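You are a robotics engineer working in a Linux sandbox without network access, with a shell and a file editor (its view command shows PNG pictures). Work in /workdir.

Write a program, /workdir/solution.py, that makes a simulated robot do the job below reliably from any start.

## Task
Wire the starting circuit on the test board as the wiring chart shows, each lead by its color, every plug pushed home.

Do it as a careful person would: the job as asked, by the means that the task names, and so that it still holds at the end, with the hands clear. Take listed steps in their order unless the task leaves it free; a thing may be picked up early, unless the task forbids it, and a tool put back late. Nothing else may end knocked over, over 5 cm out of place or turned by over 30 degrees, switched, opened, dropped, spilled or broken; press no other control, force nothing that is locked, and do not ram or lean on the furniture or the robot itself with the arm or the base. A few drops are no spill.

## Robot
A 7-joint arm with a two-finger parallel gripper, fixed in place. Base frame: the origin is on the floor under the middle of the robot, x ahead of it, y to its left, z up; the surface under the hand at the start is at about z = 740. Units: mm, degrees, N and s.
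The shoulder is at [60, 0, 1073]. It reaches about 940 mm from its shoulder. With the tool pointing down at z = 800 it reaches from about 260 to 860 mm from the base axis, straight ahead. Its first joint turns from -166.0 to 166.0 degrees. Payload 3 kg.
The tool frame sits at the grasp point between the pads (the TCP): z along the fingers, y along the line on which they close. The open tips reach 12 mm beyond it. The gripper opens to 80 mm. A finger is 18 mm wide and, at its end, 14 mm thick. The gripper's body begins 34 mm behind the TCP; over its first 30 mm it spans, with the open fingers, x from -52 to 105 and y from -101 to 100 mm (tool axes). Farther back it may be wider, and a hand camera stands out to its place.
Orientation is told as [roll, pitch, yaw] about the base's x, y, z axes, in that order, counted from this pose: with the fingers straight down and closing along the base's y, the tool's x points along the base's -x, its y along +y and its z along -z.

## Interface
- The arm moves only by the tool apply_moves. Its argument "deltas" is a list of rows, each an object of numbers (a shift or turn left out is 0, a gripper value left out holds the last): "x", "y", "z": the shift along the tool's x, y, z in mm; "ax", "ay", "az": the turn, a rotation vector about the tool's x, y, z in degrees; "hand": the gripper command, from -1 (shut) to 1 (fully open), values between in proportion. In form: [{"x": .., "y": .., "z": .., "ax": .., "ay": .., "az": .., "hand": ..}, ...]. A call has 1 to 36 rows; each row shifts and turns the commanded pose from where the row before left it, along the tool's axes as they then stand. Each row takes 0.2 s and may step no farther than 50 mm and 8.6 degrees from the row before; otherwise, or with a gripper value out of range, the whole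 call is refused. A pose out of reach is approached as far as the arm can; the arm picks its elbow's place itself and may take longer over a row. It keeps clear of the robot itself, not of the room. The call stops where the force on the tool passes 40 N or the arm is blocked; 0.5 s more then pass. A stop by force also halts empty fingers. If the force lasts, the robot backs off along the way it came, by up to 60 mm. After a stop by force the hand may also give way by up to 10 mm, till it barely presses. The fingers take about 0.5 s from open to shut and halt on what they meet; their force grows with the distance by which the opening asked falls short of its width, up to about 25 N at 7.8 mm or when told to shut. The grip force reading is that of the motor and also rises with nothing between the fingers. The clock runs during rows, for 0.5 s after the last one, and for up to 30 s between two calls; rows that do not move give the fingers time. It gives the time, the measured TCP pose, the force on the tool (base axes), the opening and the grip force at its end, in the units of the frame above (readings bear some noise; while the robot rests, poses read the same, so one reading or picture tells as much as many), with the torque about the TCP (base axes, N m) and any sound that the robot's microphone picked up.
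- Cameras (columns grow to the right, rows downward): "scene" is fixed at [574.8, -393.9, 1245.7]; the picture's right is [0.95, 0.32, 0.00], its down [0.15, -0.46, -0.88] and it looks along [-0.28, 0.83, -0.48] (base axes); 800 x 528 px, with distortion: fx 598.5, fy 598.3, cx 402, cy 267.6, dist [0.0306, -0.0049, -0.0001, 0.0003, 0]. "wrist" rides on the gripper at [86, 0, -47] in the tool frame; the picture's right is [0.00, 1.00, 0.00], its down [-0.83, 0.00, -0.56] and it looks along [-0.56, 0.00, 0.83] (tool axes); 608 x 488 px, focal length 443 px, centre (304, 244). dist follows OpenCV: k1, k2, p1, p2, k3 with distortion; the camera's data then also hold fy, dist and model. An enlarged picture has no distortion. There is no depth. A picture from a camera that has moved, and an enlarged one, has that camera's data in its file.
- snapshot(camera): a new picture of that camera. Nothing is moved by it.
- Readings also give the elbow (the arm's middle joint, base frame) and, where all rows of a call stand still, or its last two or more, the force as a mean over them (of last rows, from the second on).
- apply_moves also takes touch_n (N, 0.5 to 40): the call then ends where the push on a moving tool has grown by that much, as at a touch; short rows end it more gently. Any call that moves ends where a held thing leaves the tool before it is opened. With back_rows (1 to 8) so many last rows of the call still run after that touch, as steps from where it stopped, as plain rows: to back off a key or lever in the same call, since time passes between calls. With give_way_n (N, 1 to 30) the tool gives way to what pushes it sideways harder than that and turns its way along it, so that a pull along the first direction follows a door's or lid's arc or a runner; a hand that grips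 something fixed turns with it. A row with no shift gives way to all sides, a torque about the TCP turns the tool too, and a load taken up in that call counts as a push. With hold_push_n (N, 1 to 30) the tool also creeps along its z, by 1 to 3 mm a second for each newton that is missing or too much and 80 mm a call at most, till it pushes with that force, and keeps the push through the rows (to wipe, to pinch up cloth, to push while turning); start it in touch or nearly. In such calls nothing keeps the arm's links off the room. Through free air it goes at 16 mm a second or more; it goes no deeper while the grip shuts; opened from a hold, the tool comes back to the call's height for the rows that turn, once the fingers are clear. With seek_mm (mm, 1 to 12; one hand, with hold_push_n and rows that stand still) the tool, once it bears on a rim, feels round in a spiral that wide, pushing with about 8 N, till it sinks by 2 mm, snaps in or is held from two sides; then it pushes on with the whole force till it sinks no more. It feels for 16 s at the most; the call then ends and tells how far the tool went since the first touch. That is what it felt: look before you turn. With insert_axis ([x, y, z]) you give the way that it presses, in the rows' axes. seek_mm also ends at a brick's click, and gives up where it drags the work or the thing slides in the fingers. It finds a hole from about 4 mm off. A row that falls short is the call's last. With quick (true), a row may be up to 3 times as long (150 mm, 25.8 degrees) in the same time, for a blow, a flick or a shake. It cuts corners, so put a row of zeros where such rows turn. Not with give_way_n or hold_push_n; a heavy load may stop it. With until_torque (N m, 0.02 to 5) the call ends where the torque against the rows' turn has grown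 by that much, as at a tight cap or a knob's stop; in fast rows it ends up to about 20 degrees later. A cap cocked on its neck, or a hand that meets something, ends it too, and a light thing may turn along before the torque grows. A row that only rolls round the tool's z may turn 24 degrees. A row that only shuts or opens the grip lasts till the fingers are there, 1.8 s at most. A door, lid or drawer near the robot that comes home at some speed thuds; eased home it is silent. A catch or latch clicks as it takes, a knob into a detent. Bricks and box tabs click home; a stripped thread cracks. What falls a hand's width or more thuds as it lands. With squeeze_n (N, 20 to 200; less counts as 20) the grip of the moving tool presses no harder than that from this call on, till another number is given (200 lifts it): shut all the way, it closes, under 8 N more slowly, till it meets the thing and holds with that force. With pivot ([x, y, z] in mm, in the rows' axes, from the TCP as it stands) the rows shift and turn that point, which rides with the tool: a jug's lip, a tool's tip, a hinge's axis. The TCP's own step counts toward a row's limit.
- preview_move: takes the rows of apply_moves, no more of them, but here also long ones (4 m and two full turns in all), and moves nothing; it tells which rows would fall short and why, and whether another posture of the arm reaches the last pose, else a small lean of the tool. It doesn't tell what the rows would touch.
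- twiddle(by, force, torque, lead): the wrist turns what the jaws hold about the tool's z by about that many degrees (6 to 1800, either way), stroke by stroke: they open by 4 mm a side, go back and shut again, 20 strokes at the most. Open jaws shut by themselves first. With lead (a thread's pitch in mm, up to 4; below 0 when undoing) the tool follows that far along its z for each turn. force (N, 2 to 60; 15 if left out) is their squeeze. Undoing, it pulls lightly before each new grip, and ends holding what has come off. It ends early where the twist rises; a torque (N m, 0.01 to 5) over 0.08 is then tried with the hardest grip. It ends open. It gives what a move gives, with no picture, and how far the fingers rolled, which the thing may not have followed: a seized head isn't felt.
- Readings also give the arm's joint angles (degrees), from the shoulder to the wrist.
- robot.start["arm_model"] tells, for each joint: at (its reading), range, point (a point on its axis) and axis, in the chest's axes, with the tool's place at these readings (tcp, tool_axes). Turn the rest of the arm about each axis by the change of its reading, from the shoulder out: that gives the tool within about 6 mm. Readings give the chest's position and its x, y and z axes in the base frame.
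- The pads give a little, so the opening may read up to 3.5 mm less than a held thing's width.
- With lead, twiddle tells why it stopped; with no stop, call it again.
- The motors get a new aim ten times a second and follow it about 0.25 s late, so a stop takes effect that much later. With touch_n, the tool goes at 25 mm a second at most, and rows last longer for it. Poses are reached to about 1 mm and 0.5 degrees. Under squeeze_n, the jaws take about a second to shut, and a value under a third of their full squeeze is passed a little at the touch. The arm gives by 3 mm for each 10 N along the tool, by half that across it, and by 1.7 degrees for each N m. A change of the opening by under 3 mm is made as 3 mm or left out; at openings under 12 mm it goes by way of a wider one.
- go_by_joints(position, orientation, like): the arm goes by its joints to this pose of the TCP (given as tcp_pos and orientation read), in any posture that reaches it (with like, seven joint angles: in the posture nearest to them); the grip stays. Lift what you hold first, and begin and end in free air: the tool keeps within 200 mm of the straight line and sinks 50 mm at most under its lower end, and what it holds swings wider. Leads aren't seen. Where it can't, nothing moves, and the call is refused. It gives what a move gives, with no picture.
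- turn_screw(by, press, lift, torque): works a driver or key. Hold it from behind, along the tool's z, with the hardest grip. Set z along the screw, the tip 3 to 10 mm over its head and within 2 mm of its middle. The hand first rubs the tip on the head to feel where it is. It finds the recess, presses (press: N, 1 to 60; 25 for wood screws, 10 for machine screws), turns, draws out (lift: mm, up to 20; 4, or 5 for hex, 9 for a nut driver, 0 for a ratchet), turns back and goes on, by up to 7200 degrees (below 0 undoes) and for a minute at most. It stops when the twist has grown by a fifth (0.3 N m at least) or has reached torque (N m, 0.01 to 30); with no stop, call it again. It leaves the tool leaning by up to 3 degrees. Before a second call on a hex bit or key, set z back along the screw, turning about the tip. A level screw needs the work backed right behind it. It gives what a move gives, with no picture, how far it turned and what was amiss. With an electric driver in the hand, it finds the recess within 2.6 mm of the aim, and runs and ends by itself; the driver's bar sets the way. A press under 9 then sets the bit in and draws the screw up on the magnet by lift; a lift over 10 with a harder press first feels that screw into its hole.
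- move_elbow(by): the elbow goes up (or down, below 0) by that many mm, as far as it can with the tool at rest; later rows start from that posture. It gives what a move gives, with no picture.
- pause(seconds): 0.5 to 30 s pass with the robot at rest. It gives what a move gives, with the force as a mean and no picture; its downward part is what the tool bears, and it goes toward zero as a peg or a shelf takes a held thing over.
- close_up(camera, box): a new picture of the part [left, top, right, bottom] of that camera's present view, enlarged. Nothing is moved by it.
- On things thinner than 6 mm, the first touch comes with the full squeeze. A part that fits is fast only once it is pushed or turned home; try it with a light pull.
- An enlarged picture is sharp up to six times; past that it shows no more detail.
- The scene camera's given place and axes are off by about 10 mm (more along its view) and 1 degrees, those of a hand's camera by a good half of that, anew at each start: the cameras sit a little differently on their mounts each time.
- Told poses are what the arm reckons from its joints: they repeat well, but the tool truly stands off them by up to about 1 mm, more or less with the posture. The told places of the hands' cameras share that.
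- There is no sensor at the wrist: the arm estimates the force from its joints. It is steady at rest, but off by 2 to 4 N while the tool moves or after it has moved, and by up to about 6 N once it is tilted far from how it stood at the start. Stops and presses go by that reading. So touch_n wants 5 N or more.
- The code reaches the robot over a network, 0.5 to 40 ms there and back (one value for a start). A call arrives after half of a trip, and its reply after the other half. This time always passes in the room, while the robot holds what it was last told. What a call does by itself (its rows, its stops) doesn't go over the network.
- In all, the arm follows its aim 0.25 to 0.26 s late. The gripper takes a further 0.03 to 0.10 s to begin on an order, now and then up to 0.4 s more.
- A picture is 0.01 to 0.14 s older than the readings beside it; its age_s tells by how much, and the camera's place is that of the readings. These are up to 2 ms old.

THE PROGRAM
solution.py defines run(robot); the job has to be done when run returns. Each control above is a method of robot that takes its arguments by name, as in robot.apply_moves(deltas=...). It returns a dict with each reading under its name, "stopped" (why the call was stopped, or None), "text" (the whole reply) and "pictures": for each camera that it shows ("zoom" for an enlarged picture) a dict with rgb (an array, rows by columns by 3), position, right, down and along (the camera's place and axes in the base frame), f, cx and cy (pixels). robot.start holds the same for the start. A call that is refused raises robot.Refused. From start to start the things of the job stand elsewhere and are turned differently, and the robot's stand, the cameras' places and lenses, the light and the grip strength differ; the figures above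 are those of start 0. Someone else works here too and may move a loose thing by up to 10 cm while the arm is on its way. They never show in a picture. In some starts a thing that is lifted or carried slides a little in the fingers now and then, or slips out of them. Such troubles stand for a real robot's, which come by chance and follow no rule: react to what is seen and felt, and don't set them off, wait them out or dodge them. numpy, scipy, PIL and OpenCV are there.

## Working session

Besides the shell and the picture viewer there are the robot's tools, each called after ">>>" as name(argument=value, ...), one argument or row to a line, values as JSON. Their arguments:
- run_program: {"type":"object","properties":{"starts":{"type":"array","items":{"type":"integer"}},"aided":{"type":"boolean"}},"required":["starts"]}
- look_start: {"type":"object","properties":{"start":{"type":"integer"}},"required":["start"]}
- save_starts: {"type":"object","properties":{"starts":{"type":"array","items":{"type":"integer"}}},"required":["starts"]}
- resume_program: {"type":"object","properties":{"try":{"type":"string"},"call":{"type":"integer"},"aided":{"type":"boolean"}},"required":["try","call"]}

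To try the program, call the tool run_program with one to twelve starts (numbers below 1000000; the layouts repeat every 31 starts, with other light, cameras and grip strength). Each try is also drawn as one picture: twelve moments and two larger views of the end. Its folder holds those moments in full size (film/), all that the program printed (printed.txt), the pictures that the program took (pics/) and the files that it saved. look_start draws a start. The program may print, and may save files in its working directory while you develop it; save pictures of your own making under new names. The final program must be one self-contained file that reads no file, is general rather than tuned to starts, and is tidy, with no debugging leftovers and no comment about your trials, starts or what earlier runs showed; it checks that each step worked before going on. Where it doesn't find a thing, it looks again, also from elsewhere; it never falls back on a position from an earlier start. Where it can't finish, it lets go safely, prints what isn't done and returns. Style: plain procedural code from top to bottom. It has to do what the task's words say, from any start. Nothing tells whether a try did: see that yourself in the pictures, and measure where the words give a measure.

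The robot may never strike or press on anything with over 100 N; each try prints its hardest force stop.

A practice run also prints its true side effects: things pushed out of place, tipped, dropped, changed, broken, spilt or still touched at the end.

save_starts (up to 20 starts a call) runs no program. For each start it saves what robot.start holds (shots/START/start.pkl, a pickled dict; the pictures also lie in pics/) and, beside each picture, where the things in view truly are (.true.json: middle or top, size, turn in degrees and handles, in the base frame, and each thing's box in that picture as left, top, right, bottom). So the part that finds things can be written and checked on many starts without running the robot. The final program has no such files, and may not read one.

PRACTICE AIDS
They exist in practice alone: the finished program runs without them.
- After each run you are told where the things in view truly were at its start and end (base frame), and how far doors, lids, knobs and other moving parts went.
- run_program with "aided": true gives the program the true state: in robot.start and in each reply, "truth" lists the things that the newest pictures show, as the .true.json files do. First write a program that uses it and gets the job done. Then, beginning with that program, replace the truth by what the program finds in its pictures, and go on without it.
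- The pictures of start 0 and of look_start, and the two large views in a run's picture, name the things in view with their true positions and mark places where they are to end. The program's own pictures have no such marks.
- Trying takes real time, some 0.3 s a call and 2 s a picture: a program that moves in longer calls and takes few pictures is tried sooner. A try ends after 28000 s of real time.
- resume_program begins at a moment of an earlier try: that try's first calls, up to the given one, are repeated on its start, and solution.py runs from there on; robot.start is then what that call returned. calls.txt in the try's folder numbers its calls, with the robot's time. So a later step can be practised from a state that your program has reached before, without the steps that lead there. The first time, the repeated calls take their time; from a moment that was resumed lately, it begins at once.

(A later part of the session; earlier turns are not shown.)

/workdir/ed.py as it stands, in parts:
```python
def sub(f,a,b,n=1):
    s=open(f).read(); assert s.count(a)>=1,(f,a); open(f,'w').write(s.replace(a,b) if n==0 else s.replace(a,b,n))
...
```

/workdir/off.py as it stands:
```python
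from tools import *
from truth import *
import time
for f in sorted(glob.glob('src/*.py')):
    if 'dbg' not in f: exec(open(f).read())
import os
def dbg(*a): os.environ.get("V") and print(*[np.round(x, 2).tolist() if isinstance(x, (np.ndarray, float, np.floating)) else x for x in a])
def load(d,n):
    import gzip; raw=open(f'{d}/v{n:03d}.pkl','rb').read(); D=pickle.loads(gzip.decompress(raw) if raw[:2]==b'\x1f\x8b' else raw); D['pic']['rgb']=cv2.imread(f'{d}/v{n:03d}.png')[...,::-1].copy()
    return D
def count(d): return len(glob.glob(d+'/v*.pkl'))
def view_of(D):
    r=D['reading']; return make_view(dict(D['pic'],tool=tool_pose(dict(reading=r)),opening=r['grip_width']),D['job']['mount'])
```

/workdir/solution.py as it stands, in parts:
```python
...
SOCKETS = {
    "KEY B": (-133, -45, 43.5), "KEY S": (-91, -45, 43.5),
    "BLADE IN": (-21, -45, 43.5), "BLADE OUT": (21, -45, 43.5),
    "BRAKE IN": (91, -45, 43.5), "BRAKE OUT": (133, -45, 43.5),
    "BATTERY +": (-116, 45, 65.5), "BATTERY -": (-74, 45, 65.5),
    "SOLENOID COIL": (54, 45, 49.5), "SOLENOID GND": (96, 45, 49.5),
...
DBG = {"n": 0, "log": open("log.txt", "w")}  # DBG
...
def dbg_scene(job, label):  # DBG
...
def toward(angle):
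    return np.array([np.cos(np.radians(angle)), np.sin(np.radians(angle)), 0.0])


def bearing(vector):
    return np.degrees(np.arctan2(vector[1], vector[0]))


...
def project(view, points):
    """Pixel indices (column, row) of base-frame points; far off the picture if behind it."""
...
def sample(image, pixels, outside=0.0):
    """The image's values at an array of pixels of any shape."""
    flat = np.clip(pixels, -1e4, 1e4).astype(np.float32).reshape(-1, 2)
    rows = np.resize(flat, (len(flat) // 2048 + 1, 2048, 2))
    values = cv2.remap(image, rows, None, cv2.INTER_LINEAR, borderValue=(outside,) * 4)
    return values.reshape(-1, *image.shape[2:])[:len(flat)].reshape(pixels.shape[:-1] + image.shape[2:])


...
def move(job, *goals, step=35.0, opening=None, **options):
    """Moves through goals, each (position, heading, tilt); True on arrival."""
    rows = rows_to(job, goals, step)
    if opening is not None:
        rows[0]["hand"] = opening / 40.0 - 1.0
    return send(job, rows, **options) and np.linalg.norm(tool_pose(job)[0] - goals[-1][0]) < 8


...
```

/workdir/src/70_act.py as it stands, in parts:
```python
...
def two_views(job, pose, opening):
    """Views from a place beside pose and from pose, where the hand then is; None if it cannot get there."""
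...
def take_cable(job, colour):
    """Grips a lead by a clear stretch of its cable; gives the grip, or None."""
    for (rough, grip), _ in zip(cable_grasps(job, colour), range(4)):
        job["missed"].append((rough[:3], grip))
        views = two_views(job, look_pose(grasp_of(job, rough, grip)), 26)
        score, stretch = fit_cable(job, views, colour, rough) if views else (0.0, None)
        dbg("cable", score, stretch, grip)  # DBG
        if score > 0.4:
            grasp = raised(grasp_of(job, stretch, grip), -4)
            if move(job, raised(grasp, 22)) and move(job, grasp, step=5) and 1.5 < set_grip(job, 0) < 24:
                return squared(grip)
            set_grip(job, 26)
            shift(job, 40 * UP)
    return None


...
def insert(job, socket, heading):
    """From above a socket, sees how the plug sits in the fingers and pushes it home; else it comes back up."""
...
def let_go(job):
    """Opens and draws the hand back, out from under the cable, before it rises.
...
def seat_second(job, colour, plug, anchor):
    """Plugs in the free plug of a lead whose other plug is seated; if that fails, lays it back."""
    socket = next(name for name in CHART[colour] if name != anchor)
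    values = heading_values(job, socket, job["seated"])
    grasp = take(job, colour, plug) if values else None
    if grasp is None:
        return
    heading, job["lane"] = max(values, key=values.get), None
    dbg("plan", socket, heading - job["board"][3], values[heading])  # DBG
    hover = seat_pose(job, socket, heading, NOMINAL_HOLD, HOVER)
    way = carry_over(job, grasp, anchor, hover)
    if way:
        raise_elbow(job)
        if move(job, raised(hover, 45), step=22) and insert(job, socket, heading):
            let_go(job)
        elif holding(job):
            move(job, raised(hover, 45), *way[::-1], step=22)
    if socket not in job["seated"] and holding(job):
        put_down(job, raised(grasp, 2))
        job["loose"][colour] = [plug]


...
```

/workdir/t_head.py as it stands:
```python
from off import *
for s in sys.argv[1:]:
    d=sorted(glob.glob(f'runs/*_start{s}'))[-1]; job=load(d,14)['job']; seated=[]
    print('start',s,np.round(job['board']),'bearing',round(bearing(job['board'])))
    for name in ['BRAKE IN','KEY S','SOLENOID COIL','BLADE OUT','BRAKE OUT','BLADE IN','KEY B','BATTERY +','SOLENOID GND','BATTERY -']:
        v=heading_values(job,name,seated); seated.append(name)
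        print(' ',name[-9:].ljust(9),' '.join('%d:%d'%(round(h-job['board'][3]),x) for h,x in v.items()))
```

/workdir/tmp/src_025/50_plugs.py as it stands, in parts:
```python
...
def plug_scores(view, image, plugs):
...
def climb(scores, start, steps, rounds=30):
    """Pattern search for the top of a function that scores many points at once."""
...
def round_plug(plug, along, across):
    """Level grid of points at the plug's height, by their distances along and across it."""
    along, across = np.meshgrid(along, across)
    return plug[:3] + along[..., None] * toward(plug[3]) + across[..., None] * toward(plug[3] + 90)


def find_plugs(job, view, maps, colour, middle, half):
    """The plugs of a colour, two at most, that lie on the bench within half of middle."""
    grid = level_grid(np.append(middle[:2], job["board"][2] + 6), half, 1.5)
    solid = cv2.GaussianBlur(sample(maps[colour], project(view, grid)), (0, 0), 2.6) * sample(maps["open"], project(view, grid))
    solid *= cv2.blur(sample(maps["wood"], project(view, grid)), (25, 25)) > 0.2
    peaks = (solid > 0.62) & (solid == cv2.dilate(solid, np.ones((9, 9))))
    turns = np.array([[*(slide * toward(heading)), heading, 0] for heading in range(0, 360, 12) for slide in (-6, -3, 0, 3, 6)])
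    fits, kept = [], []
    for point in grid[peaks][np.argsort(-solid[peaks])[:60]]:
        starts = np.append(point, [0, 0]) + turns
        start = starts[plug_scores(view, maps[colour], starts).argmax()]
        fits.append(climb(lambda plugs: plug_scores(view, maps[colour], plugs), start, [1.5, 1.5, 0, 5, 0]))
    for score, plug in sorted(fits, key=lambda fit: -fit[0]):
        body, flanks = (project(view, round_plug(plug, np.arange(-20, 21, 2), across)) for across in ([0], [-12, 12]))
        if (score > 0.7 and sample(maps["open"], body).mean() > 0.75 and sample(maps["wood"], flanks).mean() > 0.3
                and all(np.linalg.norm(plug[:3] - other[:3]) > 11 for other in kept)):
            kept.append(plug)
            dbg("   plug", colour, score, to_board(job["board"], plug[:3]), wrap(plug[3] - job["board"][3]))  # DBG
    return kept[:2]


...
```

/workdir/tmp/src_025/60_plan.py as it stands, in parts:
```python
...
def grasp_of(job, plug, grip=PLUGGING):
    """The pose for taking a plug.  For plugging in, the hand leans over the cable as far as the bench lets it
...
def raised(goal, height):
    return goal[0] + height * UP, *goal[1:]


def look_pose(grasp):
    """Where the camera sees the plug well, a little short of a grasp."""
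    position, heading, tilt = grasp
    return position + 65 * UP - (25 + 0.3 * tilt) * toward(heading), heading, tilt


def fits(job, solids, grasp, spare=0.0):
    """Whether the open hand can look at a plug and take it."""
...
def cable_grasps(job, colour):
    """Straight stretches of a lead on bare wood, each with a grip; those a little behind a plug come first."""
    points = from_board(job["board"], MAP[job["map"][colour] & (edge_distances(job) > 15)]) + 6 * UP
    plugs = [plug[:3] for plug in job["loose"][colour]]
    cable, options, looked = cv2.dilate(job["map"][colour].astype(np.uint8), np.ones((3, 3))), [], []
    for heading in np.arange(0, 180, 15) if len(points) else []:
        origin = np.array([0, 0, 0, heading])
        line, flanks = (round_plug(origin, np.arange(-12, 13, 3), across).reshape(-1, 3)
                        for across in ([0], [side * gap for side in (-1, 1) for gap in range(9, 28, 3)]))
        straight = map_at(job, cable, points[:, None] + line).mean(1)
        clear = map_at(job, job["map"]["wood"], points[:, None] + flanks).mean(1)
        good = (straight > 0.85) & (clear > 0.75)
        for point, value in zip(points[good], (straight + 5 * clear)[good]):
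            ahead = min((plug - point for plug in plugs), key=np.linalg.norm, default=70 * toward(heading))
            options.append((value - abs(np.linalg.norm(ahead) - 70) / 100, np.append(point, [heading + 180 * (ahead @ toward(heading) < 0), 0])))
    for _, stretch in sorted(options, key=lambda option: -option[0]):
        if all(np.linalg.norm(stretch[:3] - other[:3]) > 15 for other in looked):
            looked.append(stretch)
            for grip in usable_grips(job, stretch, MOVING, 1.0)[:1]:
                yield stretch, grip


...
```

View /workdir/tmp/m1.png

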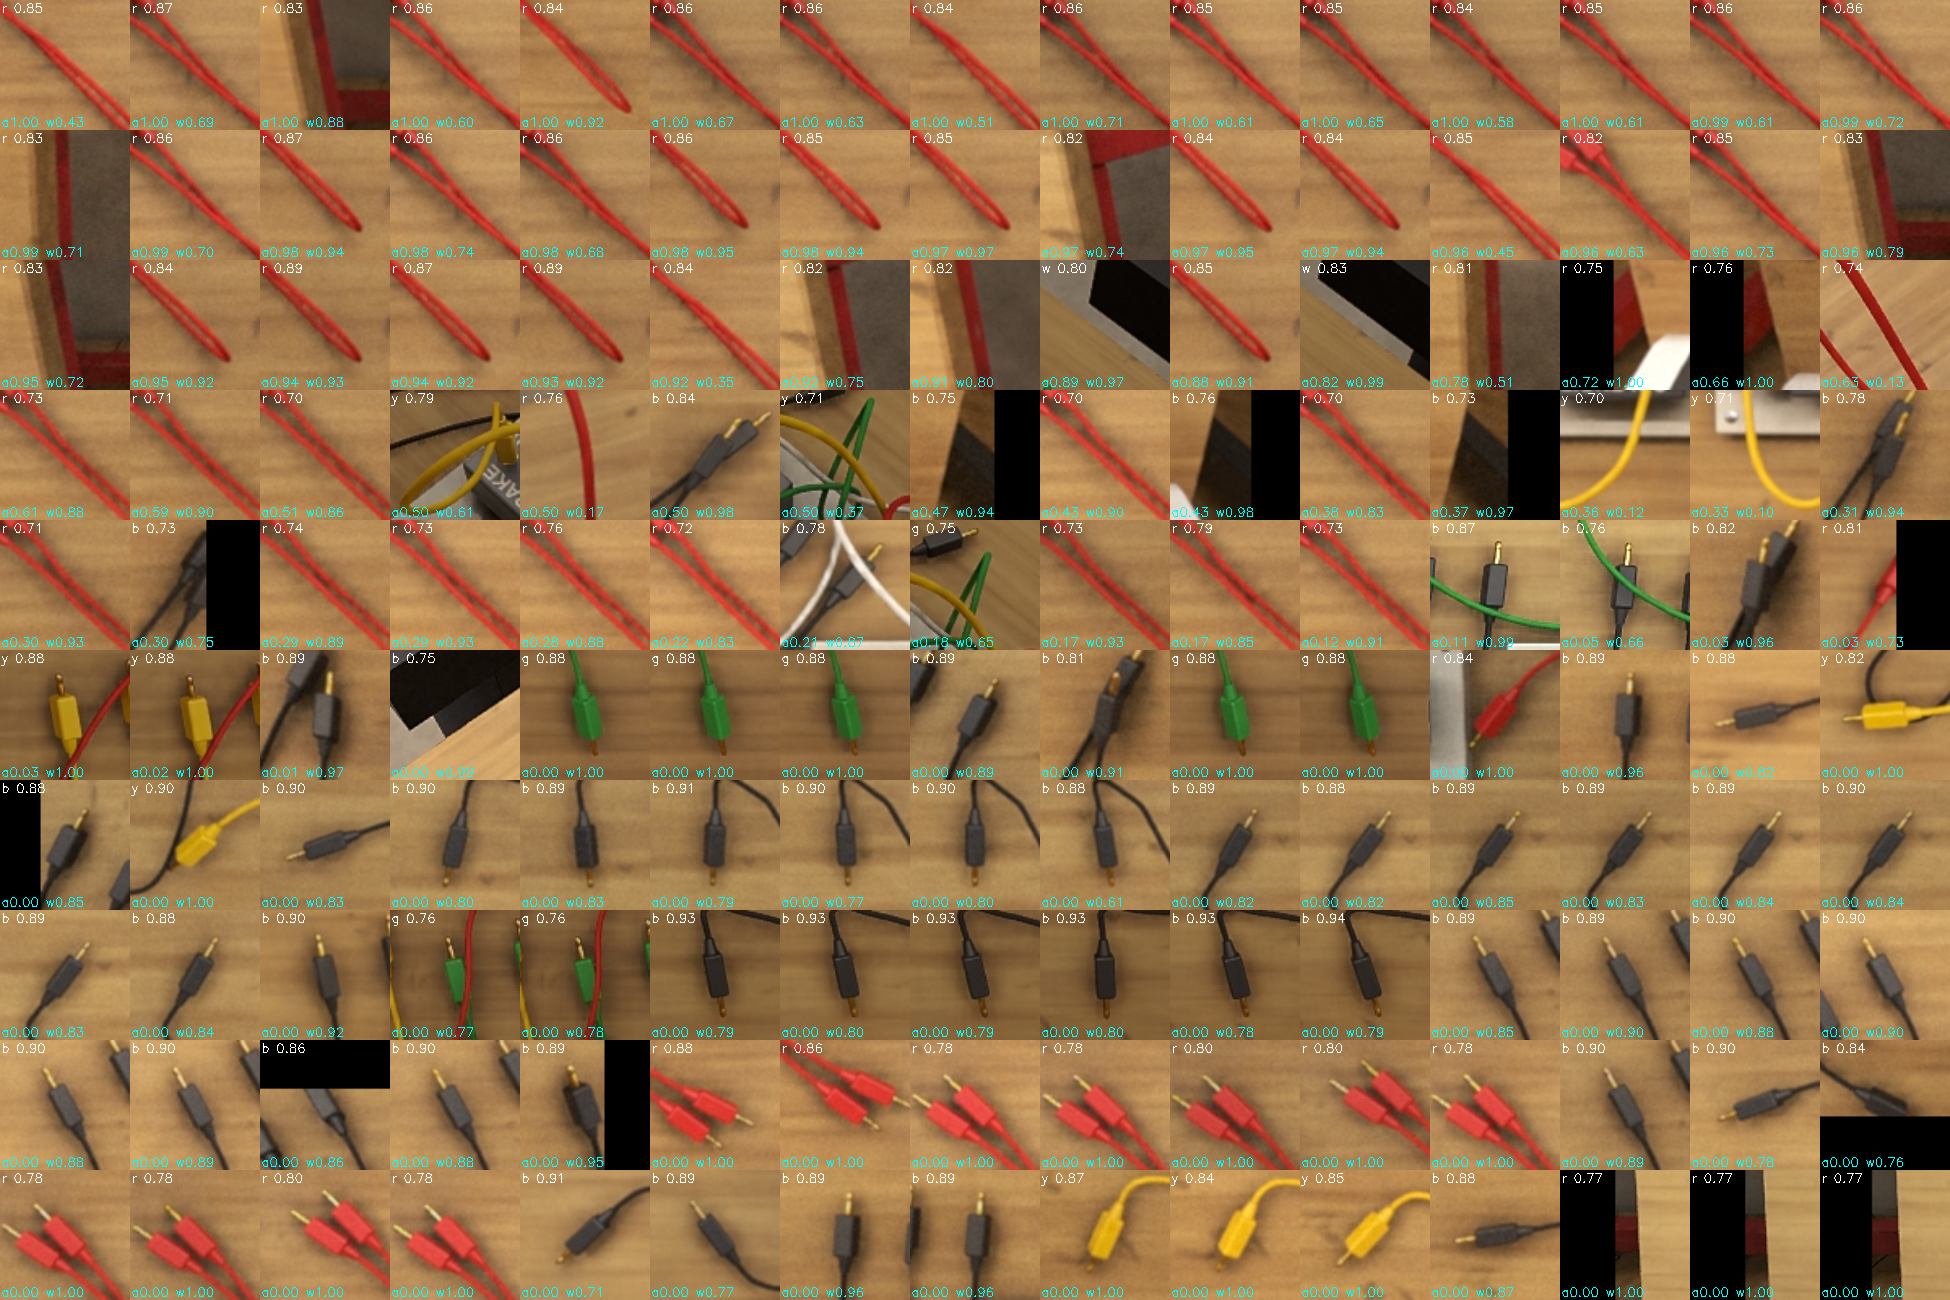

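```bash
cd /workdir && python - <<'E'
from ed import *
sub('src/50_plugs.py','''        fits.append(climb(lambda plugs: plug_scores(view, maps[colour], plugs), start, [1.5, 1.5, 0, 5, 0]))
''','''        score, plug = climb(lambda plugs: plug_scores(view, maps[colour], plugs), start, [1.5, 1.5, 0, 5, 0])
        beside_pin = project(view, round_plug(plug, np.arange(17, 27), [-3.5, 3.5]))
        fits.append((score - 0.6 * sample(maps[colour], beside_pin).mean(), plug))
''')
sub('src/60_plan.py','for gap in range(9, 28, 3)]))','for gap in range(9, 22, 3)]))')
sub('src/60_plan.py','abs(np.linalg.norm(ahead) - 70) / 100','abs(np.linalg.norm(ahead) - 60) / 40')
sub('src/70_act.py','views = two_views(job, look_pose(grasp_of(job, rough, grip)), 26)','views = two_views(job, look_pose(grasp_of(job, rough, grip)), 26)')
sub('src/70_act.py','if move(job, raised(grasp, 22)) and move(job, grasp, step=5) and 1.5','if move(job, raised(grasp, 22), opening=14) and move(job, grasp, step=5) and 1.5')
sub('src/70_act.py','''    heading, job["lane"] = max(values, key=values.get), None
''','''    # The cable falls away from the hand, and is out of the way in front of the board.
    behind = 4 * toward(job["board"][3] + 90) + 2 * toward(job["board"][3] + bearing(np.subtract(SOCKETS[socket], SOCKETS[anchor])))
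    heading, job["lane"] = max(values, key=lambda heading: values[heading] + behind @ toward(heading)), None
''')
sub('src/70_act.py','''        if move(job, raised(hover, 45), step=22) and insert(job, socket, heading):
            let_go(job)
''','''        if move(job, raised(hover, 45), step=22) and insert(job, socket, heading):
            let_go(job)
            dbg_scene(job, "done")  # DBG
''')
E
cat src/*.py > solution.py
```

```text
(no output)
```

>>> run_program(
  starts=[6,15,18,19,20,21],
)

```text
start 6: the program ran to its end; ended at 1142 s after 761 calls; force stops 1, the hardest at 40 N; side effects: none; picture: runs/027_start6/film.png
truly, at the start (base frame, mm): red jumper lead middle [461.0, 319.0, 749.0]; red bullet plug middle [362.0, 390.0, 746.0], turned -118.0 degrees; red bullet plug middle [342.0, 351.0, 746.0], turned -118.0 degrees; white jumper lead middle [473.0, -397.0, 743.0]; white bullet plug middle [371.0, -319.0, 746.0], turned -117.0 degrees; white bullet plug middle [351.0, -358.0, 746.0], turned -117.0 degrees; yellow jumper lead middle [537.0, 317.0, 743.0]; yellow bullet plug middle [409.0, 313.0, 746.0], turned -78.0 degrees; yellow bullet plug middle [418.0, 270.0, 746.0], turned -78.0 degrees; green jumper lead middle [549.0, 414.0, 743.0]; green bullet plug middle [421.0, 404.0, 746.0], turned -76.0 degrees; green bullet plug middle [432.0, 362.0, 746.0], turned -76.0 degrees; black jumper lead middle [403.0, -170.0, 743.0]; black bullet plug middle [303.0, -88.0, 746.0], turned -111.0 degrees; black bullet plug middle [287.0, -129.0, 746.0], turned -111.0 degrees; wiring chart middle [730.0, 68.0, 873.0], turned -92.0 degrees
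truly, at the end (base frame, mm): red jumper lead middle [397.0, 126.0, 842.0]; red bullet plug middle [506.0, 156.0, 813.0], turned -15.0 degrees; red bullet plug middle [416.0, 173.0, 791.0], turned -70.0 degrees; white jumper lead middle [367.0, 39.0, 798.0]; white bullet plug middle [416.0, -51.0, 791.0], turned -35.0 degrees; white bullet plug middle [416.0, 131.0, 791.0], turned -135.0 degrees; yellow jumper lead middle [363.0, -30.0, 792.0]; yellow bullet plug middle [416.0, -93.0, 791.0], turned 142.0 degrees; yellow bullet plug middle [416.0, 61.0, 791.0], turned -93.0 degrees; green jumper lead middle [418.0, -7.0, 812.0]; green bullet plug middle [506.0, -14.0, 797.0], turned 125.0 degrees; green bullet plug middle [416.0, 19.0, 791.0], turned -171.0 degrees; black jumper lead middle [449.0, 37.0, 843.0]; black bullet plug middle [506.0, -56.0, 797.0], turned 55.0 degrees; black bullet plug middle [506.0, 114.0, 814.0], turned -165.0 degrees; wiring chart middle [730.0, 68.0, 873.0], turned -92.0 degrees
All five leads are wired and every plug is home.

start 15: the program ran to its end; ended at 1349 s after 1089 calls; force stops 1, the hardest at 41 N; side effects: none; picture: runs/027_start15/film.png
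truly, at the start (base frame, mm): red jumper lead middle [435.0, 433.0, 743.0]; red bullet plug middle [319.0, 423.0, 746.0], turned -69.0 degrees; red bullet plug middle [309.0, 378.0, 746.0], turned -73.0 degrees; white jumper lead middle [593.0, -363.0, 743.0]; white bullet plug middle [497.0, -280.0, 746.0], turned -121.0 degrees; white bullet plug middle [474.0, -318.0, 746.0], turned -121.0 degrees; yellow jumper lead middle [504.0, 287.0, 743.0]; yellow bullet plug middle [398.0, 337.0, 746.0], turned -122.0 degrees; yellow bullet plug middle [375.0, 300.0, 746.0], turned -122.0 degrees; green jumper lead middle [494.0, 500.0, 743.0]; green bullet plug middle [356.0, 502.0, 746.0], turned -84.0 degrees; green bullet plug middle [387.0, 478.0, 746.0], turned -100.0 degrees; black jumper lead middle [433.0, -228.0, 743.0]; black bullet plug middle [328.0, -164.0, 746.0], turned -120.0 degrees; black bullet plug middle [306.0, -202.0, 746.0], turned -120.0 degrees; wiring chart middle [755.0, -39.0, 873.0], turned -85.0 degrees
truly, at the end (base frame, mm): red jumper lead middle [456.0, 182.0, 802.0]; red bullet plug middle [416.0, 223.0, 791.0], turned -160.0 degrees; red bullet plug middle [506.0, 206.0, 813.0], turned -175.0 degrees; white jumper lead middle [382.0, 93.0, 815.0]; white bullet plug middle [416.0, 181.0, 791.0], turned -39.0 degrees; white bullet plug middle [416.0, -1.0, 791.0], turned 120.0 degrees; yellow jumper lead middle [363.0, 43.0, 828.0]; yellow bullet plug middle [416.0, -43.0, 791.0], turned -135.0 degrees; yellow bullet plug middle [416.0, 111.0, 791.0], turned 91.0 degrees; green jumper lead middle [413.0, 85.0, 803.0]; green bullet plug middle [506.0, 36.0, 797.0], turned 70.0 degrees; green bullet plug middle [416.0, 69.0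, 791.0], turned -79.0 degrees; black jumper lead middle [514.0, 88.0, 817.0]; black bullet plug middle [506.0, -6.0, 797.0], turned 74.0 degrees; black bullet plug middle [506.0, 164.0, 813.0], turned -79.0 degrees; wiring chart middle [755.0, -39.0, 873.0], turned -85.0 degrees
Not done. Empty sockets: none - plugs that may not be home: BLADE OUT, SOLENOID GND

start 18: the program ran to its end; ended at 1901 s after 1206 calls; force stops 0; side effects: none; picture: runs/027_start18/film.png
truly, at the start (base frame, mm): red jumper lead middle [296.0, 602.0, 743.0]; red bullet plug middle [194.0, 525.0, 746.0], turned -45.0 degrees; red bullet plug middle [227.0, 495.0, 746.0], turned -43.0 degrees; white jumper lead middle [710.0, 122.0, 743.0]; white bullet plug middle [602.0, 56.0, 746.0], turned -48.0 degrees; white bullet plug middle [631.0, 23.0, 746.0], turned -48.0 degrees; yellow jumper lead middle [281.0, 423.0, 743.0]; yellow bullet plug middle [193.0, 331.0, 746.0], turned -34.0 degrees; yellow bullet plug middle [223.0, 311.0, 746.0], turned -36.0 degrees; green jumper lead middle [164.0, 573.0, 743.0]; green bullet plug middle [39.0, 547.0, 746.0], turned -68.0 degrees; green bullet plug middle [56.0, 506.0, 746.0], turned -68.0 degrees; black jumper lead middle [565.0, 110.0, 743.0]; black bullet plug middle [501.0, -3.0, 746.0], turned -7.0 degrees; black bullet plug middle [545.0, -9.0, 746.0], turned -7.0 degrees
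truly, at the end (base frame, mm): red jumper lead middle [319.0, 429.0, 813.0]; red bullet plug middle [313.0, 346.0, 791.0], turned -80.0 degrees; red bullet plug middle [389.0, 397.0, 813.0], turned 74.0 degrees; white jumper lead middle [422.0, 285.0, 826.0]; white bullet plug middle [472.0, 187.0, 791.0], turned -25.0 degrees; white bullet plug middle [343.0, 316.0, 791.0], turned -70.0 degrees; yellow jumper lead middle [397.0, 160.0, 812.0]; yellow bullet plug middle [501.0, 158.0, 791.0], turned -84.0 degrees; yellow bullet plug middle [393.0, 266.0, 791.0], turned 131.0 degrees; green jumper lead middle [431.0, 208.0, 800.0]; green bullet plug middle [422.0, 237.0, 791.0], turned 157.0 degrees; green bullet plug middle [509.0, 277.0, 797.0], turned 114.0 degrees; black jumper lead middle [440.0, 284.0, 821.0]; black bullet plug middle [419.0, 367.0, 813.0], turned 17.0 degrees; black bullet plug middle [539.0, 248.0, 797.0], turned 115.0 degrees; wiring chart middle [616.0, 483.0, 873.0], turned -35.0 degrees
All five leads are wired and every plug is home.

start 19: the program ran to its end; ended at 4142 s after 2428 calls; force stops 7, the hardest at 61 N; side effects: none; picture: runs/027_start19/film.png
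truly, at the start (base frame, mm): red jumper lead middle [220.0, 648.0, 743.0]; red bullet plug middle [144.0, 545.0, 746.0], turned -26.0 degrees; red bullet plug middle [184.0, 525.0, 746.0], turned -26.0 degrees; white jumper lead middle [759.0, 99.0, 743.0]; white bullet plug middle [643.0, 45.0, 746.0], turned -55.0 degrees; white bullet plug middle [668.0, 9.0, 746.0], turned -55.0 degrees; yellow jumper lead middle [321.0, 559.0, 743.0]; yellow bullet plug middle [227.0, 512.0, 746.0], turned -60.0 degrees; yellow bullet plug middle [249.0, 474.0, 746.0], turned -60.0 degrees; green jumper lead middle [125.0, 741.0, 743.0]; green bullet plug middle [71.0, 625.0, 746.0], turned -15.0 degrees; green bullet plug middle [113.0, 614.0, 746.0], turned -15.0 degrees; black jumper lead middle [543.0, 145.0, 743.0]; black bullet plug middle [433.0, 81.0, 746.0], turned -50.0 degrees; black bullet plug middle [462.0, 47.0, 746.0], turned -50.0 degrees; wiring chart middle [525.0, 577.0, 873.0], turned -42.0 degrees
truly, at the end (base frame, mm): red jumper lead middle [175.0, 549.0, 747.0]; red bullet plug middle [147.0, 422.0, 747.0], turned 72.0 degrees; red bullet plug middle [73.0, 656.0, 750.0], turned 137.0 degrees; white jumper lead middle [343.0, 268.0, 800.0]; white bullet plug middle [436.0, 223.0, 791.0], turned -10.0 degrees; white bullet plug middle [308.0, 351.0, 791.0], turned -174.0 degrees; yellow jumper lead middle [389.0, 239.0, 836.0]; yellow bullet plug middle [357.0, 302.0, 791.0], turned -44.0 degrees; yellow bullet plug middle [466.0, 193.0, 791.0], turned -24.0 degrees; green jumper lead middle [446.0, 238.0, 811.0]; green bullet plug middle [387.0, 272.0, 791.0], turned 151.0 degrees; green bullet plug middle [474.0, 312.0, 797.0], turned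 34.0 degrees; black jumper lead middle [415.0, 298.0, 840.0]; black bullet plug middle [503.0, 283.0, 797.0], turned -147.0 degrees; black bullet plug middle [383.0, 403.0, 813.0], turned -24.0 degrees; wiring chart middle [525.0, 577.0, 873.0], turned -42.0 degrees
Not done. Empty sockets: KEY B, BATTERY + - plugs that may not be home: none

start 20: the program ran to its end; ended at 1429 s after 1012 calls; force stops 0; side effects: none; picture: runs/027_start20/film.png
truly, at the start (base frame, mm): red jumper lead middle [130.0, 653.0, 744.0]; red bullet plug middle [7.0, 623.0, 746.0], turned -66.0 degrees; red bullet plug middle [23.0, 580.0, 746.0], turned -65.0 degrees; white jumper lead middle [710.0, 288.0, 743.0]; white bullet plug middle [586.0, 256.0, 746.0], turned -65.0 degrees; white bullet plug middle [605.0, 216.0, 746.0], turned -65.0 degrees; yellow jumper lead middle [132.0, 681.0, 743.0]; yellow bullet plug middle [74.0, 567.0, 746.0], turned -19.0 degrees; yellow bullet plug middle [115.0, 554.0, 746.0], turned -18.0 degrees; green jumper lead middle [84.0, 772.0, 743.0]; green bullet plug middle [-38.0, 737.0, 746.0], turned -65.0 degrees; green bullet plug middle [-19.0, 697.0, 746.0], turned -64.0 degrees; black jumper lead middle [417.0, 277.0, 743.0]; black bullet plug middle [298.0, 227.0, 746.0], turned -37.0 degrees; black bullet plug middle [334.0, 201.0, 746.0], turned -37.0 degrees
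truly, at the end (base frame, mm): red jumper lead middle [258.0, 474.0, 857.0]; red bullet plug middle [283.0, 574.0, 813.0], turned -44.0 degrees; red bullet plug middle [207.0, 523.0, 791.0], turned 155.0 degrees; white jumper lead middle [286.0, 431.0, 803.0]; white bullet plug middle [366.0, 364.0, 791.0], turned 71.0 degrees; white bullet plug middle [237.0, 493.0, 791.0], turned 0.0 degrees; yellow jumper lead middle [391.0, 436.0, 806.0]; yellow bullet plug middle [286.0, 443.0, 791.0], turned -55.0 degrees; yellow bullet plug middle [395.0, 335.0, 791.0], turned -16.0 degrees; green jumper lead middle [344.0, 382.0, 801.0]; green bullet plug middle [316.0, 414.0, 791.0], turned 55.0 degrees; green bullet plug middle [403.0, 454.0, 797.0], turned 43.0 degrees; black jumper lead middle [349.0, 449.0, 830.0]; black bullet plug middle [433.0, 424.0, 797.0], turned 35.0 degrees; black bullet plug middle [313.0, 544.0, 813.0], turned -29.0 degrees; wiring chart middle [575.0, 691.0, 873.0], turned -47.0 degrees
All five leads are wired and every plug is home.

start 21: the program ran to its end; ended at 1309 s after 927 calls; force stops 1, the hardest at 40 N; side effects: none; picture: runs/027_start21/film.png
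truly, at the start (base frame, mm): red jumper lead middle [241.0, 600.0, 743.0]; red bullet plug middle [125.0, 546.0, 746.0], turned -55.0 degrees; red bullet plug middle [150.0, 510.0, 746.0], turned -55.0 degrees; white jumper lead middle [725.0, 107.0, 743.0]; white bullet plug middle [603.0, 68.0, 746.0], turned -62.0 degrees; white bullet plug middle [624.0, 29.0, 746.0], turned -62.0 degrees; yellow jumper lead middle [207.0, 449.0, 743.0]; yellow bullet plug middle [152.0, 334.0, 746.0], turned -16.0 degrees; yellow bullet plug middle [194.0, 322.0, 746.0], turned -16.0 degrees; green jumper lead middle [59.0, 590.0, 743.0]; green bullet plug middle [-7.0, 480.0, 746.0], turned -21.0 degrees; green bullet plug middle [35.0, 465.0, 746.0], turned -21.0 degrees; black jumper lead middle [488.0, 143.0, 743.0]; black bullet plug middle [386.0, 66.0, 746.0], turned -15.0 degrees; black bullet plug middle [429.0, 55.0, 746.0], turned -15.0 degrees
truly, at the end (base frame, mm): red jumper lead middle [321.0, 333.0, 835.0]; red bullet plug middle [354.0, 433.0, 813.0], turned -55.0 degrees; red bullet plug middle [278.0, 381.0, 791.0], turned 155.0 degrees; white jumper lead middle [333.0, 265.0, 797.0]; white bullet plug middle [436.0, 223.0, 791.0], turned -24.0 degrees; white bullet plug middle [308.0, 351.0, 791.0], turned 176.0 degrees; yellow jumper lead middle [374.0, 216.0, 880.0]; yellow bullet plug middle [357.0, 302.0, 791.0], turned -50.0 degrees; yellow bullet plug middle [466.0, 193.0, 791.0], turned -110.0 degrees; green jumper lead middle [374.0, 298.0, 788.0]; green bullet plug middle [387.0, 272.0, 791.0], turned 55.0 degrees; green bullet plug middle [474.0, 312.0, 797.0], turned 124.0 degrees; black jumper lead middle [451.0, 316.0, 841.0]; black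 bullet plug middle [383.0, 403.0, 813.0], turned -30.0 degrees; black bullet plug middle [503.0, 283.0, 797.0], turned 30.0 degrees; wiring chart middle [594.0, 545.0, 873.0], turned -36.0 degrees
All five leads are wired and every plug is home.
```

```bash
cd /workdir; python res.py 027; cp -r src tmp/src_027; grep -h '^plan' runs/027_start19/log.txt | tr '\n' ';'
```

```text
  6  W! W! G! Gs G! YA Y! Y.! R! R! B[F]A[thud] BcccA B! Bj Bs B! C OK
 15  W! W! GA G! Gs G! YA Y! Y..! R? R[F]m RcA R! R..! B! B! C(BATTERY - 1.3) C(BLADE IN 0.9)(KEY B 1.5) C(KEY S 1.0) C  done. Empty sockets: none - plugs that may not be home: BLADE OUT, SOLENOID GND
 18  W! W W W W W WNU[pop]! W W W W W G! Gs[F] G! YA Y! Y! R! R! B! B! W![F][hook] C(BRAKE IN 1.4)(BLADE OUT 0.7)(BATTERY + 0.9) C(BRAKE OUT 1.3) C OK
 19  W! W[F] W[F][stopped in row 3: the arm was blocked (f] Ws W![F][hook] GA G..jA G! G! YA Y! Y! R! R! BA B! B....! C[F](KEY S 0.8)(BRAKE OUT 1.1)(BLADE IN 1.4)[F][F][pop][F](GND 0.2) C(KEY B None)(BATTERY + None) C(BRAKE IN 0.5) C RA RA[thud] RA RA RA RA RA RA RA RA RA RA RA RA RA RA RA[F] RA[F] RA RA RA RA RA RA RA RA RA RA RA RA RA RA RA RA RA RA C Not done. Empty sockets: KEY B, BATTERY + - plugs that may not be home: none
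 20  WA W! Ws W! GA G! G....j G.! Y! Y![F][hook] R! R..! BA BA B.jA B.![F][hook] Bs B..! C(COIL 0.6)(BLADE OUT 0.7)(BRAKE OUT 0.9)(BLADE IN 1.2) C OK
 21  W! W[F] W![F][hook] G! G! YA Y? Y! Y.! R! R..! BA BjA BjA[F] B! Bs B! C(KEY S 1.0)(COIL 1.1)(BLADE OUT 1.0) C OK
plan BRAKE IN -70.0 20.0;plan KEY S 135.0 12.28;plan KEY S 135.0 12.28;plan KEY S 135.0 12.28;plan SOLENOID COIL 80.0 5.0;plan SOLENOID COIL 80.0 0.0;plan BLADE OUT 100.0 12.89;plan BRAKE OUT -70.0 10.0;plan BLADE IN 85.0 15.35;plan KEY B 110.0 -160.0;plan BATTERY + 70.0 15.33;plan SOLENOID GND 75.0 -10.0;plan BATTERY - 110.0 15.07;plan KEY B 145.0 -160.0;plan KEY B 145.0 -160.0;plan KEY B 145.0 -160.0;plan KEY B 145.0 -160.0;plan KEY B 145.0 -160.0;plan KEY B 145.0 -160.0;plan KEY B 145.0 -160.0;plan KEY B 145.0 -160.0;plan KEY B 145.0 -160.0;plan KEY B 145.0 -160.0;plan KEY B 145.0 -160.0;plan KEY B 145.0 -160.0;plan KEY B 145.0 -160.0;plan KEY B 145.0 -160.0;plan KEY B 145.0 -160.0;plan KEY B 145.0 -160.0;plan KEY B 145.0 -160.0;plan KEY B 145.0 -160.0;plan KEY B 145.0 -160.0;plan KEY B 145.0 -160.0;plan KEY B 145.0 -160.0;plan KEY B 145.0 -160.0;plan KEY B 145.0 -160.0;plan KEY B 145.0 -160.0;plan KEY B 145.0 -160.0;plan KEY B 145.0 -160.0;plan KEY B 145.0 -160.0;plan KEY B 145.0 -160.0;plan KEY B 145.0 -160.0;plan KEY B 145.0 -160.0;plan KEY B 145.0 -160.0;plan KEY B 145.0 -160.0;
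```

```bash
cd /workdir && awk '/== wire white/{c++} c==2||c==3' runs/027_start18/log.txt | grep -v '   pl' | cut -c1-190 | head -50; python t_head.py 18 19 21 | grep -e start -e 'KEY S'
```

```text
== wire white ['KEY S'] [0] t 141.9
   mv t=143.0 n=1 [330.1, -41.2, 365.1] sw 43 tilt 30 F [-0.3, -1.0, 0.6] w 79.9 [-13, 23, 27, 83, -26, 102, -30]  
   mv t=143.8 n=0 [330.1, -41.2, 365.1] sw 43 tilt 30 F [-0.4, -1.1, 0.6] w 79.9 [-13, 23, 27, 83, -26, 102, -30]  
   mv t=147.5 n=16 [265.8, 97.9, 244.5] sw 131 tilt 49 F [-2.4, -2.5, 0.1] w 25.7 [-10, 21, 34, 115, -82, 49, -66]  
   mv t=149.0 n=5 [266.8, 99.9, 100.4] sw 131 tilt 49 F [-3.9, -1.4, 0.8] w 25.7 [-5, 38, 28, 111, -98, 51, -50]  
   pic 19
   mv t=150.9 n=2 [274.5, 45.2, 80.9] sw 134 tilt 49 F [-3.3, -0.6, 0.0] w 25.7 [-9, 35, 27, 119, -105, 48, -44]  
   pic 20
   close 0.55 [320.97, 52.32, 8.31] 11.05 rise -9.84
   mv t=153.2 n=2 [317.7, 51.8, 40.6] sw 138 tilt 39 F [-2.8, -0.4, 1.3] w 25.7 [-13, 43, 26, 110, -100, 39, -55]  
   mv t=154.3 n=3 [315.8, 51.9, 23.4] sw 138 tilt 39 F [-2.3, -0.9, 1.2] w 25.7 [-12, 46, 25, 109, -102, 39, -54]  
   mv t=155.1 n=1 [317.2, 50.4, 18.0] sw 138 tilt 39 F [-3.2, -1.1, 0.9] w 25.7 [-12, 46, 24, 108, -103, 39, -53]  
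   mv t=155.8 n=1 [316.2, 52.0, 17.9] sw 138 tilt 39 F [-2.4, -0.7, 0.5] w 25.7 [-12, 46, 24, 108, -102, 39, -54]  
   mv t=156.5 n=1 [317.7, 51.7, 19.5] sw 138 tilt 39 F [-2.6, -0.2, 0.3] w 25.7 [-12, 46, 24, 108, -103, 39, -53]  
   mv t=157.4 n=1 [317.2, 51.9, 18.7] sw 138 tilt 39 F [-2.5, -0.8, 0.5] w 11.2 [-12, 46, 24, 108, -103, 39, -53]  
plan KEY S 135.0 10.27
   mv t=176.5 n=23 [92.2, -44.3, 325.3] sw 138 tilt -0 F [0.5, -0.8, 0.1] w 11.2 [-29, -25, 50, 136, 21, 62, -152]  
   mv t=185.1 n=36 [-83.4, -39.2, 238.6] sw -104 tilt 0 F [1.4, -1.0, 1.3] w 11.2 [-20, -30, 67, 145, 35, 53, 83]  
   mv t=186.8 n=6 [-98.1, -38.5, 232.0] sw -133 tilt -0 F [0.6, 0.7, 0.4] w 11.2 [-20, -31, 70, 145, 37, 53, 111]  
   mv t=187.8 n=0 [-96.9, -37.9, 232.6] sw -133 tilt -0 F [-0.1, -0.1, -0.6] w 11.2 [-14, -24, 63, 146, 29, 49, 117]  
   mv t=190.9 n=13 [-98.7, -38.9, 147.6] sw -134 tilt -41 F [-2.1, -0.3, 0.8] w 11.2 [-50, -59, 103, 124, 29, 78, 119]  
   pic 21
high 0.9100000262260437 [19.22, 0.1, -9.5, 10.0]
   mv t=193.3 n=9 [-98.9, -38.9, 136.2] sw -111 tilt -41 F [-1.9, -1.2, 0.6] w 11.2 [-43, -53, 105, 134, 20, 60, 109]  
   mv t=195.1 n=6 [-98.8, -38.9, 101.5] sw -111 tilt -41 F [-3.2, -1.5, 1.5] w 11.2 [-45, -58, 110, 133, 26, 58, 108]  
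   mv t=198.0 n=36 [-97.6, -38.0, 154.3] sw -118 tilt -38 F [-2.5, -1.6, -0.1] w 11.2 [-43, -56, 101, 132, 27, 67, 108]  
   mv t=205.7 n=36 [37.8, -265.9, 324.1] sw 71 tilt 53 F [-2.0, -0.4, 0.0] w 11.2 [10, -48, 39, 162, -20, 87, -41]  
   mv t=209.3 n=11 [171.8, -358.8, 191.9] sw 100 tilt 74 F [-4.0, -1.8, 1.4] w 11.2 [16, -9, 6, 169, -63, 83, -3]  
   mv t=216.2 n=32 [318.2, 51.0, 34.3] sw 138 tilt 40 F [-3.5, -2.6, 1.7] w 11.2 [6, 41, 4, 109, -93, 28, -52]  
   mv t=217.8 n=5 [316.5, 51.9, 21.0] sw 139 tilt 39 F [-2.1, -0.6, 1.4] w 11.2 [6, 43, 4, 108, -94, 27, -52]  
   mv t=218.7 n=1 [316.5, 51.9, 21.0] sw 139 tilt 39 F [-2.1, -0.6, 1.4] w 24.1 [6, 43, 4, 108, -94, 27, -52]  
   mv t=220.0 n=4 [316.1, 51.8, 70.7] sw 139 tilt 39 F [-2.5, -2.3, -0.3] w 24.1 [5, 36, 5, 112, -88, 28, -58]  
   mv t=221.9 n=7 [315.5, 51.9, 245.4] sw 139 tilt 39 F [-2.9, -1.2, 0.3] w 24.1 [0, 15, 11, 118, -63, 32, -85]  
   mv t=225.6 n=16 [330.3, -41.4, 365.3] sw 43 tilt 30 F [-0.9, -0.5, -0.8] w 79.9 [4, 21, 6, 83, -20, 100, -34]  
   mv t=226.3 n=1 [330.8, -42.9, 365.3] sw 43 tilt 30 F [0.0, -1.7, -0.2] w 79.9 [4, 21, 6, 84, -19, 100, -35]  
   pic 22
== wire white ['KEY S'] [0] t 227.3
   mv t=228.5 n=1 [330.7, -42.9, 365.3] sw 43 tilt 30 F [-0.1, -1.6, -0.4] w 79.9 [4, 21, 6, 83, -19, 100, -35]  
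   mv t=232.6 n=18 [257.8, 70.3, 244.3] sw 148 tilt 49 F [-2.4, -2.2, 1.5] w 25.7 [6, 12, 9, 124, -90, 27, -67]  
   mv t=234.2 n=5 [257.2, 69.1, 101.2] sw 147 tilt 49 F [-2.6, -1.7, 2.0] w 25.7 [8, 30, 8, 118, -112, 31, -43]  
   pic 23
   mv t=236.1 n=2 [280.5, 20.1, 80.6] sw 152 tilt 49 F [-3.1, -0.4, -0.4] w 25.7 [5, 29, 6, 122, -124, 30, -34]  
   pic 24
   close 0.53 [322.86, 39.63, 7.0] 24.62 rise -1.09
   mv t=238.3 n=2 [317.2, 37.3, 37.3] sw 153 tilt 49 F [-3.9, -2.3, 0.9] w 25.7 [4, 39, 6, 113, -126, 29, -34]  
   mv t=239.4 n=3 [317.4, 37.1, 20.6] sw 152 tilt 49 F [-2.4, -1.2, 1.5] w 25.7 [4, 41, 6, 112, -127, 30, -32]  
   mv t=240.1 n=1 [317.4, 36.8, 15.3] sw 152 tilt 49 F [-3.0, -0.8, 1.8] w 25.7 [4, 42, 6, 111, -128, 30, -32]  
   mv t=241.1 n=1 [317.4, 36.9, 15.2] sw 152 tilt 49 F [-2.8, -0.7, 1.5] w 11.3 [4, 42, 6, 111, -128, 31, -32]  
plan KEY S 135.0 10.27
   mv t=260.1 n=24 [93.0, -45.7, 324.9] sw 153 tilt -0 F [1.4, 0.0, 0.4] w 11.3 [-11, -19, 34, 136, 12, 60, -160]  
start 18 [439. 284. 740. -45.] bearing 33
  KEY S     -70:13 -65:15 -60:15 -55:15 -50:15 -45:15 -40:15 -35:12 -30:4 -25:3 -20:3 20:1 40:6 45:12 50:12 55:5 130:7 135:10 140:7 145:4 150:1 155:-1 160:-3 165:-6
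start 19 [403. 318. 739. -45.] bearing 38
  KEY S     -65:9 -60:15 -55:15 -50:15 -45:15 -40:15 -35:12 -30:4 -25:3 -20:3 20:1 40:6 45:12 50:12 55:5 130:7 135:12 140:11 145:8 150:5 155:2 160:0 165:-3 170:-5
start 21 [403. 319. 740. -45.] bearing 38
  KEY S     -65:9 -60:15 -55:15 -50:15 -45:15 -40:15 -35:12 -30:4 -25:3 -20:3 20:1 40:6 45:12 50:12 55:5 130:7 135:12 140:11 145:8 150:5 155:2 160:0 165:-3 170:-5
```

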